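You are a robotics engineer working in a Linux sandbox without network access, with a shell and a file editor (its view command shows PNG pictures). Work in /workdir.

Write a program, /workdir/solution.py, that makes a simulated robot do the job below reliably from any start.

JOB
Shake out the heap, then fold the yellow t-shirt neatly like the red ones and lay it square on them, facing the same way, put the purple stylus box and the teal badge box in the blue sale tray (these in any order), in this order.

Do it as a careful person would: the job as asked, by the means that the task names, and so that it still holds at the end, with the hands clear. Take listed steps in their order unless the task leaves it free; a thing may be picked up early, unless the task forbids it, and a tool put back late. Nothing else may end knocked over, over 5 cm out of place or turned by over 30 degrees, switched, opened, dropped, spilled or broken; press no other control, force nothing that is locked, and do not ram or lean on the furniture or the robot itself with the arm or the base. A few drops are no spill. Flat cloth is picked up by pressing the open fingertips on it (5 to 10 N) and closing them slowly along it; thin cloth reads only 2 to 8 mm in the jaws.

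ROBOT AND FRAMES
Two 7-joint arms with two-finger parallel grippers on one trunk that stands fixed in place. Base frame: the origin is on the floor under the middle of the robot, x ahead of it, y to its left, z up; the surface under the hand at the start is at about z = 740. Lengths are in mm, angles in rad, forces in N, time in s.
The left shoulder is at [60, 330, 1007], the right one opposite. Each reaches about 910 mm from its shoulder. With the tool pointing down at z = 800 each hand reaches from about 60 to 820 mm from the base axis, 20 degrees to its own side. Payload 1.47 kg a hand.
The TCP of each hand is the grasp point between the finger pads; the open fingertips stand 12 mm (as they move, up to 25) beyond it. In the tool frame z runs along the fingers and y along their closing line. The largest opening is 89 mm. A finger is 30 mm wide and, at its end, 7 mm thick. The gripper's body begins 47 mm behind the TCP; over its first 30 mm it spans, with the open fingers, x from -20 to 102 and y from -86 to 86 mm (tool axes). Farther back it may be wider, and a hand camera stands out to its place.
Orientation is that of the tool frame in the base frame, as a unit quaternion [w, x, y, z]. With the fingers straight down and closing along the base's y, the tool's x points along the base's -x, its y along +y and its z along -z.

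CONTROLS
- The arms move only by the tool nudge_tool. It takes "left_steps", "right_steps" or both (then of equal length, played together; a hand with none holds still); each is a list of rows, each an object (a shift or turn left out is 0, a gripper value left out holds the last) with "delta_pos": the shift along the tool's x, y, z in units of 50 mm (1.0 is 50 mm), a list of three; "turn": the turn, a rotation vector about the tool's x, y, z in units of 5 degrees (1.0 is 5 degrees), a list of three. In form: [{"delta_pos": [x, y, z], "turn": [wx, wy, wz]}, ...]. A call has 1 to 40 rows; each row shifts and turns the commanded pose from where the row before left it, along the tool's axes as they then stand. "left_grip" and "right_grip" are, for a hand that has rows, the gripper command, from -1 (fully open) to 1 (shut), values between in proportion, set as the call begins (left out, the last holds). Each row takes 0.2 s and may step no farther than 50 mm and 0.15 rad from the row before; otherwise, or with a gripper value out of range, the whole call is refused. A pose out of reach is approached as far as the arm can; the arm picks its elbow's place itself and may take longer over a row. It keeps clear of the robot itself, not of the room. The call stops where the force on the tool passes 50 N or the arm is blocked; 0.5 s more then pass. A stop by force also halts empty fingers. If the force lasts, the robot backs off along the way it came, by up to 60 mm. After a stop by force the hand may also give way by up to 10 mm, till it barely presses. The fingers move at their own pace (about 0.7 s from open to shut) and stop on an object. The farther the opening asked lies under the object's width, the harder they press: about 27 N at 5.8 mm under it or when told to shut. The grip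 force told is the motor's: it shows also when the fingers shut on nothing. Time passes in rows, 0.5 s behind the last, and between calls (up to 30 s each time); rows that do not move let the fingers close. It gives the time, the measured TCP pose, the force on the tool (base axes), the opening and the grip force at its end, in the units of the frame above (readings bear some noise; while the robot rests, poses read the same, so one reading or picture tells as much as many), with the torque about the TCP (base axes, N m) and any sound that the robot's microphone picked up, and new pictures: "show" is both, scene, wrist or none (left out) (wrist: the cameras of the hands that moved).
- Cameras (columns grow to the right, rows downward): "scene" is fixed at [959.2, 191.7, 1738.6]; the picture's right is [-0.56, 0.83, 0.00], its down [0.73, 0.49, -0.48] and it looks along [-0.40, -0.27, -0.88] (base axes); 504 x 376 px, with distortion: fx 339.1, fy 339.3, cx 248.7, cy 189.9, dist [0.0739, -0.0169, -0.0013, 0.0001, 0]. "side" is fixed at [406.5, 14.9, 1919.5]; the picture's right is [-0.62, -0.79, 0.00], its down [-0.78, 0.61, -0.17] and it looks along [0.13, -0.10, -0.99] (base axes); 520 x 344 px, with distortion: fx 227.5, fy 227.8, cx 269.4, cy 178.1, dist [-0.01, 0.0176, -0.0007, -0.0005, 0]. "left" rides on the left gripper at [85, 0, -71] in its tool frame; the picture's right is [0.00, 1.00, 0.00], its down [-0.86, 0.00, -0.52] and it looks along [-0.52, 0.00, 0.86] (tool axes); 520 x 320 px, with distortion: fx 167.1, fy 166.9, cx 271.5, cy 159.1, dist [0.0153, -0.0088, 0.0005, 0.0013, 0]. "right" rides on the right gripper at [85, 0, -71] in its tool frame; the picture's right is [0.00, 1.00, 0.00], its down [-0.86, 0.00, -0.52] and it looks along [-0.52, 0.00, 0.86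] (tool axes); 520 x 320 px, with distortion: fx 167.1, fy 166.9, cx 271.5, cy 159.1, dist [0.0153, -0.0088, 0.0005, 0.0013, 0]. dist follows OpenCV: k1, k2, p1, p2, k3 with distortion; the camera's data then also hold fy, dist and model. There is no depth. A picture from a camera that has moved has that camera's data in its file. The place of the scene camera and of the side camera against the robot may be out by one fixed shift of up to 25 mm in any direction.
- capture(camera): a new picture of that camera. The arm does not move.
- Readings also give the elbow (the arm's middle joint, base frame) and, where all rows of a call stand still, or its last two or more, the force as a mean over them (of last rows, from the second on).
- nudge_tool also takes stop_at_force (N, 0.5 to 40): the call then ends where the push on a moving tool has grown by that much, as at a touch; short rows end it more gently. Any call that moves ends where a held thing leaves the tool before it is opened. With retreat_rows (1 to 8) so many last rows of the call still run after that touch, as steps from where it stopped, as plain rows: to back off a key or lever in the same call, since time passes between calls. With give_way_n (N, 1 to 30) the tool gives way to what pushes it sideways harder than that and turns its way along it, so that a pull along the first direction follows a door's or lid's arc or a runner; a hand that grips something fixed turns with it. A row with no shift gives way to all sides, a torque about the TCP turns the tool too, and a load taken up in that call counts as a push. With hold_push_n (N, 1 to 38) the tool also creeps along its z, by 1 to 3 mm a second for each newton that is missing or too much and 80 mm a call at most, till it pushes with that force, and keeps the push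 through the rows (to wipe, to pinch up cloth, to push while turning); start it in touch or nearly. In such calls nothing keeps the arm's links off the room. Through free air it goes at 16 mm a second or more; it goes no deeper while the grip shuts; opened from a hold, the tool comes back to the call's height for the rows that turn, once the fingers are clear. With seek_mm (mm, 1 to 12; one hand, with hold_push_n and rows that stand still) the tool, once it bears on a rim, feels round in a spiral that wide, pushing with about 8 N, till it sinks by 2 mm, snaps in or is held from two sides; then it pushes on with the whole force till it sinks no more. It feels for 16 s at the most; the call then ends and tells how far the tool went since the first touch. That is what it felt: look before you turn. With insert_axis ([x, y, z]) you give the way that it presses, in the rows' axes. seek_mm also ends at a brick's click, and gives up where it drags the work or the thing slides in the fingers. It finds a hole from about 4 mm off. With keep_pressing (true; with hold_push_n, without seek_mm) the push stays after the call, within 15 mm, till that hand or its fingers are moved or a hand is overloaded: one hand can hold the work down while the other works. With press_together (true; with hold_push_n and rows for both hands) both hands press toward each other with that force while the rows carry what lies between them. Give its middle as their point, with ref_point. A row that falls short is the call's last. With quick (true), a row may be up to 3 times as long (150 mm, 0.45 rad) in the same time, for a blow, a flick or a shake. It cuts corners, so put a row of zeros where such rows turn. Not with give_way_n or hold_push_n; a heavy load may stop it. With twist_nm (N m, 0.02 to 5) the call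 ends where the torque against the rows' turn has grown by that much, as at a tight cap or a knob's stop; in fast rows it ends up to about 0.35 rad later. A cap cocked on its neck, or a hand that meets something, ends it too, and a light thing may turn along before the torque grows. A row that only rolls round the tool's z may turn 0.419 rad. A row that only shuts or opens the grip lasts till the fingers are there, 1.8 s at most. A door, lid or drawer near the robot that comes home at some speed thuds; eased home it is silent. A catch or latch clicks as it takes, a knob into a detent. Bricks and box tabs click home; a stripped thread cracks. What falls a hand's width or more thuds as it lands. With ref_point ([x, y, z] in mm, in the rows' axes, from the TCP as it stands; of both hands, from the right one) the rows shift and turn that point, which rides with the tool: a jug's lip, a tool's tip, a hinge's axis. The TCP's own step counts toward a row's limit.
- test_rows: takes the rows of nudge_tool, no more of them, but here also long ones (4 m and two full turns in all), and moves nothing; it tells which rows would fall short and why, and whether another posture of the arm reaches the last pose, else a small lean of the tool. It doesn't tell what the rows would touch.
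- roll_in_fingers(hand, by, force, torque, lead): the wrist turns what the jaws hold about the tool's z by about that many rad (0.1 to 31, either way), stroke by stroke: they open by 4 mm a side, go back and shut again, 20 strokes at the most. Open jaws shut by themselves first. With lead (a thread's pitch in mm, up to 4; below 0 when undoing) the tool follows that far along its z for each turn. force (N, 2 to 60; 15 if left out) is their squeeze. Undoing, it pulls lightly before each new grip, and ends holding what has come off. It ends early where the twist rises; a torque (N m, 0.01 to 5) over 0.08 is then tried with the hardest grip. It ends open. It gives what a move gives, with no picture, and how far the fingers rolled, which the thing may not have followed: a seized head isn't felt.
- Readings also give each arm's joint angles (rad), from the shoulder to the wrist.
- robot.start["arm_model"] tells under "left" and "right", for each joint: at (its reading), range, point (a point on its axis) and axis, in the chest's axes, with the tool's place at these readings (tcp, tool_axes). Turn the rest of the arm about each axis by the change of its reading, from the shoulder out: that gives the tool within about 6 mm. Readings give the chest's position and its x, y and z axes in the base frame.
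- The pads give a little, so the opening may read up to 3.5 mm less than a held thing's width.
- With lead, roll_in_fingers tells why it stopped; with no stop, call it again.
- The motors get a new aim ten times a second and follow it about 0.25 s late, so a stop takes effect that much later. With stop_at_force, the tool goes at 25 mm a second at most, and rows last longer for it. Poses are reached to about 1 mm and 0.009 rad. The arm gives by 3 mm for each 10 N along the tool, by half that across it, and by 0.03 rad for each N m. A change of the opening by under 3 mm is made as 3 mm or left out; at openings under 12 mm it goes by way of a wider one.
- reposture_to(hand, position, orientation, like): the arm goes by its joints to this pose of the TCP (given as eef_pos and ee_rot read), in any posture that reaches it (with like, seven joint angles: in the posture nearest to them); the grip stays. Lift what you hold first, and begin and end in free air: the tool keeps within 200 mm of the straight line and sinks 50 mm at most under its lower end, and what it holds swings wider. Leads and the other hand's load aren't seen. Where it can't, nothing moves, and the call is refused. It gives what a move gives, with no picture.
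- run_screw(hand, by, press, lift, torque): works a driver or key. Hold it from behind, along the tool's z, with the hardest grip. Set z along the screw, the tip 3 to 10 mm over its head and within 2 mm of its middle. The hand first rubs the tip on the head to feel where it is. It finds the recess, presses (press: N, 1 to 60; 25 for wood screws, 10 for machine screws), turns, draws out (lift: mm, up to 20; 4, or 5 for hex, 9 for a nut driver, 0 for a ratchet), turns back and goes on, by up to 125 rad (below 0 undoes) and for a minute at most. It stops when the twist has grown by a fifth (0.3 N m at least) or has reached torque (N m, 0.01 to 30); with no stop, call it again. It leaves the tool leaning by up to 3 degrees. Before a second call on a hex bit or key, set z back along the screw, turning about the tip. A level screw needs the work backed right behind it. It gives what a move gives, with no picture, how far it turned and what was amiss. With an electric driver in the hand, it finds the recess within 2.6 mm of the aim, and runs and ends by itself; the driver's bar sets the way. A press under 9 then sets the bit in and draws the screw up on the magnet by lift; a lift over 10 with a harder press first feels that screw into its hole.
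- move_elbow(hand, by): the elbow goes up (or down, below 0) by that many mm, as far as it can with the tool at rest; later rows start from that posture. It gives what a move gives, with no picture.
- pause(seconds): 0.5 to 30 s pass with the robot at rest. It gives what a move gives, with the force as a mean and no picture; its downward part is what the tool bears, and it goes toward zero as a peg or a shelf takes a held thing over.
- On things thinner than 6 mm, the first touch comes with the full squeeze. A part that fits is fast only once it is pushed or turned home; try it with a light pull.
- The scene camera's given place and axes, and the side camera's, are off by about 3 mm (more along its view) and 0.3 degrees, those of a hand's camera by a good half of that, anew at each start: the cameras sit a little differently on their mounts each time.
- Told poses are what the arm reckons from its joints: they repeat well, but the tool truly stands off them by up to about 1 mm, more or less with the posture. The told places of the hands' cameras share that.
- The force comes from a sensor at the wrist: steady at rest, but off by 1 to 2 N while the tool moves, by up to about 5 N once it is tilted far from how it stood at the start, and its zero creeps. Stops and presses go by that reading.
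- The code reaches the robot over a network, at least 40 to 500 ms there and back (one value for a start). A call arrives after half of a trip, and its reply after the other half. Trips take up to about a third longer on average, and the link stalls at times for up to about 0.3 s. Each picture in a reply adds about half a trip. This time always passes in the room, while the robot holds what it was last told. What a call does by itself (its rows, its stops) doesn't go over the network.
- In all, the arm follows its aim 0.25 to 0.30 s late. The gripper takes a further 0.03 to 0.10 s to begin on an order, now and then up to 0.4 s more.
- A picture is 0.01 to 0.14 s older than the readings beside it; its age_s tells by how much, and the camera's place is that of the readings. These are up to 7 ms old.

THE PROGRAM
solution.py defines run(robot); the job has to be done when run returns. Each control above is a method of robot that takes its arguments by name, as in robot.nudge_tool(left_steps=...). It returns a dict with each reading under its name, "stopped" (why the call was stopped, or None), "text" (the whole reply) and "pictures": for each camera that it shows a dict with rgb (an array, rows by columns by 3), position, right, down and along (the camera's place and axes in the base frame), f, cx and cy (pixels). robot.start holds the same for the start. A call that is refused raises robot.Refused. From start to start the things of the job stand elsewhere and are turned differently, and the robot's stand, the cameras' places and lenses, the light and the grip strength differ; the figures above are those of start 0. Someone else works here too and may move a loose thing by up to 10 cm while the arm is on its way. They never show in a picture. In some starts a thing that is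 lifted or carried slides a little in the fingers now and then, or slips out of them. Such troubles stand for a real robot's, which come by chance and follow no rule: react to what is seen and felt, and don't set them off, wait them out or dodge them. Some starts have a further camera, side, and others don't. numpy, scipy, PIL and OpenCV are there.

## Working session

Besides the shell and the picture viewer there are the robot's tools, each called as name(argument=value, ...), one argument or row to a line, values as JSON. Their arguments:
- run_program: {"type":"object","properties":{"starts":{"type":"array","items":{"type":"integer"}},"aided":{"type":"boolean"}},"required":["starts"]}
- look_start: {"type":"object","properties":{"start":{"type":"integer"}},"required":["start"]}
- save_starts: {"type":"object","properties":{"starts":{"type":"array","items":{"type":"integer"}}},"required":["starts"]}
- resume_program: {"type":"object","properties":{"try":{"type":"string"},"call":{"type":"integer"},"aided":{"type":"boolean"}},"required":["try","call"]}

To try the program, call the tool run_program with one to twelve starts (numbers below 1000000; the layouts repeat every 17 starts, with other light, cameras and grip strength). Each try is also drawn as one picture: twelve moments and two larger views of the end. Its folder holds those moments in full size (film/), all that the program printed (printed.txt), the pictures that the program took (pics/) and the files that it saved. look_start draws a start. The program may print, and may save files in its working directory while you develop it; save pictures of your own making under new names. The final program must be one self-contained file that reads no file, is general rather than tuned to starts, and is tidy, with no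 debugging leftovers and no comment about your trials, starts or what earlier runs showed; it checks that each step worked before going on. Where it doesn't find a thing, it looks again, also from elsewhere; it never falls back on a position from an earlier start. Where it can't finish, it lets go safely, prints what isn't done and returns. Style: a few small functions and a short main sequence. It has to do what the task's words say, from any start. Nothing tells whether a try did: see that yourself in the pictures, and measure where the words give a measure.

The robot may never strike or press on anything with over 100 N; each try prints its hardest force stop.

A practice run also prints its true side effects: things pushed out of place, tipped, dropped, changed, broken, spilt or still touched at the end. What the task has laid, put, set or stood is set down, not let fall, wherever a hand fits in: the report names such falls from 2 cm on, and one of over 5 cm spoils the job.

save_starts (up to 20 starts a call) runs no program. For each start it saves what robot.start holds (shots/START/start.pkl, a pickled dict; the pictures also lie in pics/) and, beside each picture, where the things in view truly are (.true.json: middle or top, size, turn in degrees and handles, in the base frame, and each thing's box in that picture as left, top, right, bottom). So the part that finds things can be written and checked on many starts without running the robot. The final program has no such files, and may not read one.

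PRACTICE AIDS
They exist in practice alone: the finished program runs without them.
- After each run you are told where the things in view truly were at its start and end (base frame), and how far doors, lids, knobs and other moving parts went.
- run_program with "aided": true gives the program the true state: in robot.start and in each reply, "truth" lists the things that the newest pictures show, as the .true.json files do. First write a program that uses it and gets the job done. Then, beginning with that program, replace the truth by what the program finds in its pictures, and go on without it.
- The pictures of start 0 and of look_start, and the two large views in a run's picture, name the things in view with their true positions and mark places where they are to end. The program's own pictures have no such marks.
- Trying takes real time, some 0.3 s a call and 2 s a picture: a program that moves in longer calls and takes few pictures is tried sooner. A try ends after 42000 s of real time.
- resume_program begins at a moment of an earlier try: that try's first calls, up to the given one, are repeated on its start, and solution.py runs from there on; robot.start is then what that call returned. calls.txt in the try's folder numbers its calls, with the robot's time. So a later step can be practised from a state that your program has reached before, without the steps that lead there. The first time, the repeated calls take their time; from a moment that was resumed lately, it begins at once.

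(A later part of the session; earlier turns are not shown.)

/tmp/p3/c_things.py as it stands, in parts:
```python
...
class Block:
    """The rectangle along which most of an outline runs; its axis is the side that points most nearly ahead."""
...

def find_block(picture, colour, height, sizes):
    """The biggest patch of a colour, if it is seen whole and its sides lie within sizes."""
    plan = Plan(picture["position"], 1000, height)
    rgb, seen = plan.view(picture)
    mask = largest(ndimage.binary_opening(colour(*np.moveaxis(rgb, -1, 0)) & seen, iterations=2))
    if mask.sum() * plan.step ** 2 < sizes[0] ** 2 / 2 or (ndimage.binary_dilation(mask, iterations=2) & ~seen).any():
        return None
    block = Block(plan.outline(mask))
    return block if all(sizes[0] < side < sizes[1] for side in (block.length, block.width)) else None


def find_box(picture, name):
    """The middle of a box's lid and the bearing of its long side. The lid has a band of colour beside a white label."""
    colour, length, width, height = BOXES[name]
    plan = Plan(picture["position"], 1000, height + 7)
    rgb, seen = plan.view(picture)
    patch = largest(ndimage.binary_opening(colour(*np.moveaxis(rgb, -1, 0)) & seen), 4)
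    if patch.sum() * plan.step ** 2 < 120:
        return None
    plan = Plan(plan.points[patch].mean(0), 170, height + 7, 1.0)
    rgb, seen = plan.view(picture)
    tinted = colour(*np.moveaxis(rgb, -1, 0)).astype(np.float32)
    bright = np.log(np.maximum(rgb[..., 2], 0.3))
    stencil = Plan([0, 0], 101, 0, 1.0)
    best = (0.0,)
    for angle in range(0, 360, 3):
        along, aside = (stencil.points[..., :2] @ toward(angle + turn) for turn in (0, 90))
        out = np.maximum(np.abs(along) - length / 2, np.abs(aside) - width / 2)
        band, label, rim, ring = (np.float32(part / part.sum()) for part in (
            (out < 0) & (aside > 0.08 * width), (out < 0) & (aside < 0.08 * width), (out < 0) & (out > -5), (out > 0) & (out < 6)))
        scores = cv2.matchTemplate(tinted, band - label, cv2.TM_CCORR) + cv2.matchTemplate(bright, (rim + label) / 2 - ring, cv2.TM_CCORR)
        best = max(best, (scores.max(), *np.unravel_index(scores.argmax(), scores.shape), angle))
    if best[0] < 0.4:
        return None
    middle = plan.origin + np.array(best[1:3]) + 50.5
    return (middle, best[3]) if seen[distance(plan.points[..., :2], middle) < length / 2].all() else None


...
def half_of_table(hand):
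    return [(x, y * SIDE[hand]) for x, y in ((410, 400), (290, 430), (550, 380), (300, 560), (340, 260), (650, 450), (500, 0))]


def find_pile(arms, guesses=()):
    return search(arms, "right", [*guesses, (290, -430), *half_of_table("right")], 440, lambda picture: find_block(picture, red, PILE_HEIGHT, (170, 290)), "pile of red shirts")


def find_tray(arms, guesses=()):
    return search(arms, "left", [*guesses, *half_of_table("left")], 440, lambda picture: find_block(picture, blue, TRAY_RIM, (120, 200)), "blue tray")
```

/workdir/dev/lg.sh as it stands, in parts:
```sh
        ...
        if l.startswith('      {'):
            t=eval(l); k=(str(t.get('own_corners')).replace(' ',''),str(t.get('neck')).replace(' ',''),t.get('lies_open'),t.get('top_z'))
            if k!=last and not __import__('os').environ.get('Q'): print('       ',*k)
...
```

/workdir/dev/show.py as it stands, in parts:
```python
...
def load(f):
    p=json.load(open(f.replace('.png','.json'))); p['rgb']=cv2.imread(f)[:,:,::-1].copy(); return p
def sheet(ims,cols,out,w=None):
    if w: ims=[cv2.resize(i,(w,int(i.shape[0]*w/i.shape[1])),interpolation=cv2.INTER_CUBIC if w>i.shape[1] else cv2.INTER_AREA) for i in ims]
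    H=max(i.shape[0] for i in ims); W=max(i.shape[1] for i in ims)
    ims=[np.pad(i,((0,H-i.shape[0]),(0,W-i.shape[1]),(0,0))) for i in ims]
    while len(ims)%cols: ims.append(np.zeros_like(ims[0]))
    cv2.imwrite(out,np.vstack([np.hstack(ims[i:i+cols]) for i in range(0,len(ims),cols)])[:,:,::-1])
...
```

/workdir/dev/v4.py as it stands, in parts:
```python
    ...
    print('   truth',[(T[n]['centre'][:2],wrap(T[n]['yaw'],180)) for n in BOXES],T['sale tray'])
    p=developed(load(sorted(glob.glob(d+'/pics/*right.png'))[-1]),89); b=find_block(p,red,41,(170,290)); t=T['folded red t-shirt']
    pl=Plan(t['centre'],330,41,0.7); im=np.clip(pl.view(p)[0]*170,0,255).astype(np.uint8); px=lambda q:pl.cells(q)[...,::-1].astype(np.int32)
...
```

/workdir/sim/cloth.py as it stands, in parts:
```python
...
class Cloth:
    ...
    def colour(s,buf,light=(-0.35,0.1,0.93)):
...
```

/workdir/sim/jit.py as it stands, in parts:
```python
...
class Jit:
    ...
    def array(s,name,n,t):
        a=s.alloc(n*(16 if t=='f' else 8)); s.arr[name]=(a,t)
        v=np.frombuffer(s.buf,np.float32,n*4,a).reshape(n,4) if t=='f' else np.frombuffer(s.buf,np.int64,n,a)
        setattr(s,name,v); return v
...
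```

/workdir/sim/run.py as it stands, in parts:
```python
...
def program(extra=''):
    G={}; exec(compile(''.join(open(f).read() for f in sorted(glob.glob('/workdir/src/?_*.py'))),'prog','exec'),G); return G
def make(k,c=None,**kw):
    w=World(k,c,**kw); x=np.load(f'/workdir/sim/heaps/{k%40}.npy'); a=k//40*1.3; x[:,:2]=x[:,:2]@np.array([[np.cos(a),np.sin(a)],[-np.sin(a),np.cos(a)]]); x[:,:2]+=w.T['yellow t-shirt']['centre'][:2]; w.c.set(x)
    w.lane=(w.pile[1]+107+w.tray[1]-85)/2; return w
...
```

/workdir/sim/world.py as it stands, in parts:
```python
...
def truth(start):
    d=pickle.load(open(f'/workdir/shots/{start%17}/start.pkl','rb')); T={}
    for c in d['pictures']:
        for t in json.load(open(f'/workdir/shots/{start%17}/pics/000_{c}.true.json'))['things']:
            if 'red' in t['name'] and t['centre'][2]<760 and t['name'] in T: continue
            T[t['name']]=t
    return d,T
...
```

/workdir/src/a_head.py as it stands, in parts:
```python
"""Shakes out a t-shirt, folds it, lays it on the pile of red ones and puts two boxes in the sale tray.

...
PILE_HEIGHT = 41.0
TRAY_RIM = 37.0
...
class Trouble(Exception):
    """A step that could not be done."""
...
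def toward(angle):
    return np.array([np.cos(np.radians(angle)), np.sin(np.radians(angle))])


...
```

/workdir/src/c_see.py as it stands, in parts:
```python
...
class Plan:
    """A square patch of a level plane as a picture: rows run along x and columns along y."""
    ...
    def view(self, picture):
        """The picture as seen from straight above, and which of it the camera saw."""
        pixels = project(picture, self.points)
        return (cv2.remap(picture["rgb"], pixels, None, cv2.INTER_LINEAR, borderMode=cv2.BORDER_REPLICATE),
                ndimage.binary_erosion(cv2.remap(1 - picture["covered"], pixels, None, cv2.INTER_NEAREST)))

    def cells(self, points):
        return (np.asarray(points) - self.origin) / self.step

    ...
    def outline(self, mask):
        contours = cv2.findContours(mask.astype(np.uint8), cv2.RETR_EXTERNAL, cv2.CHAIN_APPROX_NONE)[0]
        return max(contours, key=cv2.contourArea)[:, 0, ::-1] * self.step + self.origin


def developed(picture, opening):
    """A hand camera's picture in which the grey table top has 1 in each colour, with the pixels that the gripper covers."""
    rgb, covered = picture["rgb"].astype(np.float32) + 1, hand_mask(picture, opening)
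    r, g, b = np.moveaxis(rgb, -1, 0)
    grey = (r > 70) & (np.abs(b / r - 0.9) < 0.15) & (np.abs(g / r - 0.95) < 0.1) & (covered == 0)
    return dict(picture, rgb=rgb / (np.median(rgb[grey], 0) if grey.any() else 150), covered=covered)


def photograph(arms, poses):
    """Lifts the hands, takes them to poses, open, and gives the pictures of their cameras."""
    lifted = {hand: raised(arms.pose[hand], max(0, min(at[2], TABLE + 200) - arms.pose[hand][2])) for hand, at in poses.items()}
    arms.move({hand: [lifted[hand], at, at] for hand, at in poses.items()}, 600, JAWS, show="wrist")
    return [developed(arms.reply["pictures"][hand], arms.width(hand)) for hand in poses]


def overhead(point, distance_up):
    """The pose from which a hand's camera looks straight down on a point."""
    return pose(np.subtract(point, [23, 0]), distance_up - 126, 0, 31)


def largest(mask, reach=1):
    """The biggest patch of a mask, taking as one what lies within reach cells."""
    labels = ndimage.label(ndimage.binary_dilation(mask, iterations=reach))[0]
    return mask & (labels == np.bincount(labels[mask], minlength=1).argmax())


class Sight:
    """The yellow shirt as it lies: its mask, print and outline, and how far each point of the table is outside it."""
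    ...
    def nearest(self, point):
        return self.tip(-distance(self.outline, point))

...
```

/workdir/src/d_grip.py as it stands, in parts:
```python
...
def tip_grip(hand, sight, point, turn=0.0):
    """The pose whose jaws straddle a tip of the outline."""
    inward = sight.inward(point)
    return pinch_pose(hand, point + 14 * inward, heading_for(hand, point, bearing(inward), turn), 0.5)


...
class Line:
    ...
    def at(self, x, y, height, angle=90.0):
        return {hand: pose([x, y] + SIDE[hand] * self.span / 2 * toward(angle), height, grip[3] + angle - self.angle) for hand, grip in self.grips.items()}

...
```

View /workdir/view/a.png

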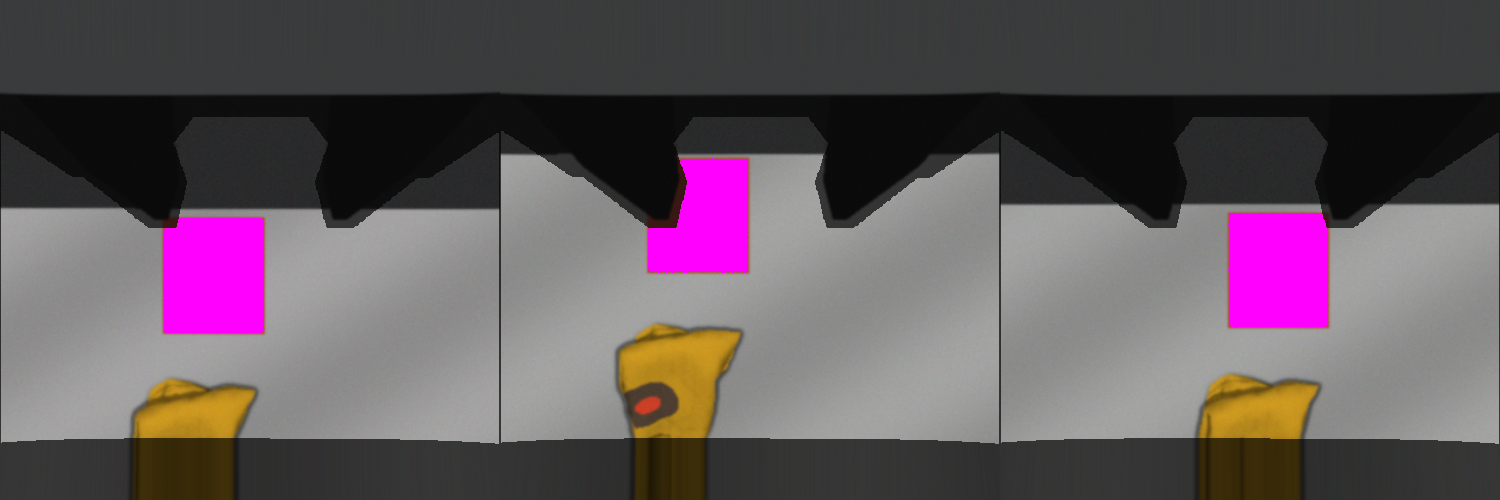

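```bash
cd /workdir; python3 - <<'E'
import re
p='src/c_things.py'; s=open(p).read()
a=s.index('def find_block('); b=s.index('def find_box(')
s=s[:a]+'''def find_block(arms, hand, colour, height, sizes, guesses, name):
    """Looks down on one point after another for a block of a colour; one that is partly hidden gets a second look from over it."""
    for point in [*guesses, *half_of_table(hand)]:
        for _ in range(2):
            picture = photograph(arms, {hand: overhead(np.maximum(point, [280, -600]), 440)})[0]
            plan = Plan(picture["position"], 1000, height)
            rgb, seen = plan.view(picture)
            mask = largest(ndimage.binary_opening(colour(*np.moveaxis(rgb, -1, 0)) & seen, iterations=2))
            if mask.sum() * plan.step ** 2 < sizes[0] ** 2 / 3:
                break
            block = Block(plan.outline(mask))
            if seen[ndimage.binary_dilation(mask, iterations=2)].all() and sizes[0] < min(block.length, block.width) <= max(block.length, block.width) < sizes[1]:
                return block
            point = block.middle - [90, 0]
    raise Trouble(f"the {name} is not in sight")


'''+s[b:]
a=s.index('def find_pile(')
s=s[:a]+'''def find_pile(arms, guesses=()):
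    return find_block(arms, "right", red, PILE_HEIGHT, (170, 290), guesses, "pile of red shirts")


def find_tray(arms, guesses=()):
    return find_block(arms, "left", blue, TRAY_RIM, (120, 200), guesses, "blue tray")

'''
s=s.replace('((410, 400), (290, 430), (550, 380), (300, 560), (340, 260), (650, 450), (500, 0))','((330, 420), (520, 380), (300, 560), (340, 260), (650, 450), (500, 0))')
open(p,'w').write(s)
E
cat dev/v6.py dev/plan.py; for d in runs/003* runs/004*; do echo $d; ls $d/pics | grep png | head -12 | tr '\n' ' '; echo; done
```

```text
import sys; sys.path[:0]=['/workdir/dev','/workdir/sim']; from run import *
G=program(); globals().update({k:v for k,v in G.items() if k[0]!='_'})
def draw(s,sh=None,pts=(),text=''):
    im=np.where(s.views[0][1][...,None]&((s.plan.y>s.middle[1])|~s.views[-1][1])[...,None],s.views[0][0],s.views[-1][0]); im=np.clip(im*160,0,255).astype(np.uint8).copy(); px=lambda p:tuple(int(v) for v in s.plan.cells(p)[::-1])
    for p in s.outline[::2]: im[px(p)[::-1]]=(0,0,0)
    if sh:
        for p,m in zip(sh.at(EDGE),sh.matches(EDGE,NORMALS)): cv2.circle(im,px(p),1,(int(255*(1-m)),int(255*m),255*int(m<0.3)),-1)
        cv2.circle(im,px(sh.at(PRINT)),4,(255,255,255),1)
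    for p in pts: cv2.circle(im,px(p[:2]),5,(0,0,255),2)
    return lab(im[::-1,::-1][50:-20,30:-30],text)
def real_sight(f,w=89,**k):
    P=[developed(load(q),w) for q in(f,f.replace('left','right'))]
    return Sight(P,[560,(P[0]['position'][1]+P[1]['position'][1])/2],**k)
if __name__=='__main__':
    ims=[]
    for f in ['004_start1/pics/022','004_start1/pics/034','004_start3/pics/022','004_start3/pics/034','005_start1/pics/047','005_start1/pics/056','006_start1/pics/055','006_start1/pics/062','007_start1/pics/055','007_start1/pics/069']:
        s=real_sight('/workdir/runs/'+f+'_left.png',89 if f[:3]>'005' else 58); t=time.time()
        h=find_hem(s); sh=h and fit_shirt(h); ims.append(draw(s,sh,s.tips(),text=f'{f[:10]} {sh and lies_flat(sh)} {sh and sh.shows_print()} {time.time()-t:.1f}s'))
    sheet(ims,5,'/workdir/view/a.png')
import sys; sys.path[:0]=['/workdir/dev','/workdir/sim']; from run import *
G=program(); globals().update({k:v for k,v in G.items() if k[0]!='_'})
def planview(f,mid=(510,20),size=600,h=6,step=1.0):
    P=[load(q) for q in(f,f.replace('left','right')) if os.path.exists(q)] if 'left' in f else [load(f)]
    pl=Plan(mid,size,h,step); V=[]
    for p in P: p['covered']=hand_mask(p,89); V.append(pl.view(p))
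    im=V[0][0] if len(V)==1 else np.where((V[0][1]&((pl.y>np.mean([p['position'][1] for p in P]))|~V[1][1]))[...,None],V[0][0],V[1][0])
    im=np.ascontiguousarray(im[::-1,::-1]); n=im.shape[0]
    for v in range(-1000,1100,50):
        r=n-1-int((v-pl.origin[0])/step); c=n-1-int((v-pl.origin[1])/step)
        if 0<=r<n: cv2.line(im,(0,r),(8,r),(0,255,255)); cv2.putText(im,str(v),(10,r+3),0,0.3,(0,255,255))
        if 0<=c<n: cv2.line(im,(c,n),(c,n-8),(0,255,255)); cv2.putText(im,str(v),(c-10,n-10),0,0.3,(0,255,255))
    return lab(im,f.split('/')[-3]+' '+os.path.basename(f)[:3])
if __name__=='__main__':
    cols=int(sys.argv[1]); mid=eval(sys.argv[2]); size=int(sys.argv[3]); step=float(sys.argv[4])
    sheet([planview(f,mid,size,step=step) for f in sys.argv[5:]],cols,'/workdir/view/a.png')
runs/003_start2
000_left.png 000_right.png 000_scene.png 000_side.png 001_left.png 001_right.png 002_right.png 004_right.png 005_right.png 005_scene.png 007_scene.png 008_left.png 
runs/003_start5
000_left.png 000_right.png 000_scene.png 000_side.png 001_left.png 001_right.png 002_right.png 003_right.png 005_right.png 005_scene.png 007_scene.png 008_left.png 
runs/003_start7
000_left.png 000_right.png 000_scene.png 000_side.png 001_left.png 001_right.png 002_right.png 004_right.png 005_right.png 005_scene.png 007_scene.png 008_left.png 
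runs/004_start1
000_left.png 000_right.png 000_scene.png 000_side.png 004_right.png 008_scene.png 010_left.png 010_right.png 010_scene.png 013_left.png 013_right.png 015_left.png 
runs/004_start3
000_left.png 000_right.png 000_scene.png 000_side.png 004_right.png 008_scene.png 010_left.png 010_right.png 010_scene.png 014_left.png 014_right.png 015_left.png 
```

```bash
cd /workdir; cat > dev/v7.py <<'E'
import sys; sys.path[:0]=['/workdir/dev','/workdir/sim']; from run import *
G=program(); globals().update({k:v for k,v in G.items() if k[0]!='_'})
def close(s,mid,size=300,step=0.6,pics=None,h=8):
    pl=Plan(mid,size,h,step); V=[pl.view(p) for p in pics]
    im=V[0][0] if len(V)==1 else np.where((V[0][1]&((pl.y>np.mean([p['position'][1] for p in pics]))|~V[1][1]))[...,None],V[0][0],V[1][0])
    return pl,np.clip(im*150,0,255).astype(np.uint8).copy()
def jaws(pl,im,at,opening,col=(0,0,255)):
    f,a=toward(at[3]),toward(at[3]+90); px=lambda p:tuple(int(v) for v in pl.cells(p)[::-1])
    for k in(-1,1):
        cv2.polylines(im,[np.array([px(at[:2]+f*x+a*k*y) for x,y in((-15,opening/2),(15,opening/2),(15,opening/2+7),(-15,opening/2+7))])],True,col,1)
if __name__=='__main__':
    ims=[]
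    for f,st in [('003_start2/pics/002',2),('003_start5/pics/002',5),('003_start5/pics/003',5),('003_start7/pics/002',7),('004_start1/pics/004',1),('004_start3/pics/004',3)]:
        T=truth(st)[1]; y=T['yellow t-shirt']; P=[developed(load('/workdir/runs/'+f+'_right.png'),89)]
        s=Sight(P,P[0]['position'],1000,8); r=T['folded red t-shirt']['centre']; near=r[0]-108-32; lane=(r[1]+T['sale tray']['top'][1])/2+10
        pl,im=close(s,s.middle,320,0.65,P); px=lambda p:tuple(int(v) for v in pl.cells(p[:2])[::-1])
        for p in s.outline: im[px(p)[::-1]]=0
        t=s.nearest([near,lane]); g=tip_grip('right',s,t); jaws(pl,im,g,34); cv2.circle(im,px(t),3,(0,0,255),-1)
        for p,n in zip(y['own_corners']+[y['neck']],'H0 H1 S0 S1 N'.split()): cv2.putText(im,f'{n}:{p[2]-740:.0f}',px(p),0,0.4,(255,255,255)); cv2.circle(im,px(p),2,(255,255,255),-1)
        ims.append(lab(np.ascontiguousarray(im[::-1,::-1]),f'{f[4:]} {P[0]["position"].round()} {g.round()}'))
    sheet(ims,3,'/workdir/view/a.png')
E
python3 dev/v7.py
```

```text
Traceback (most recent call last):
  File "/workdir/dev/v7.py", line 20, in <module>
    ims.append(lab(np.ascontiguousarray(im[::-1,::-1]),f'{f[4:]} {P[0]["position"].round()} {g.round()}'))
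                                                                  ^^^^^^^^^^^^^^^^^^^^^^
AttributeError: 'list' object has no attribute 'round'. Did you mean: 'count'?
```

View /workdir/view/a.png

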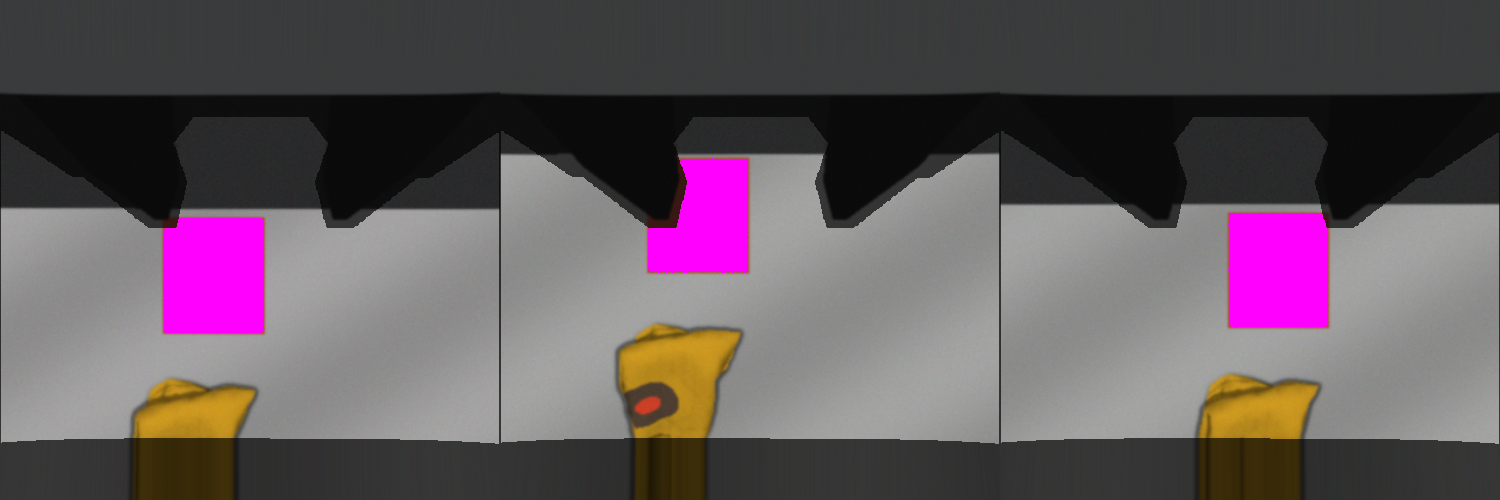

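```bash
cd /workdir; sed -i 's/P\[0\]\["position"\].round()/np.round(P[0]["position"])/' dev/v7.py; python3 dev/v7.py
```

```text
(no output)
```

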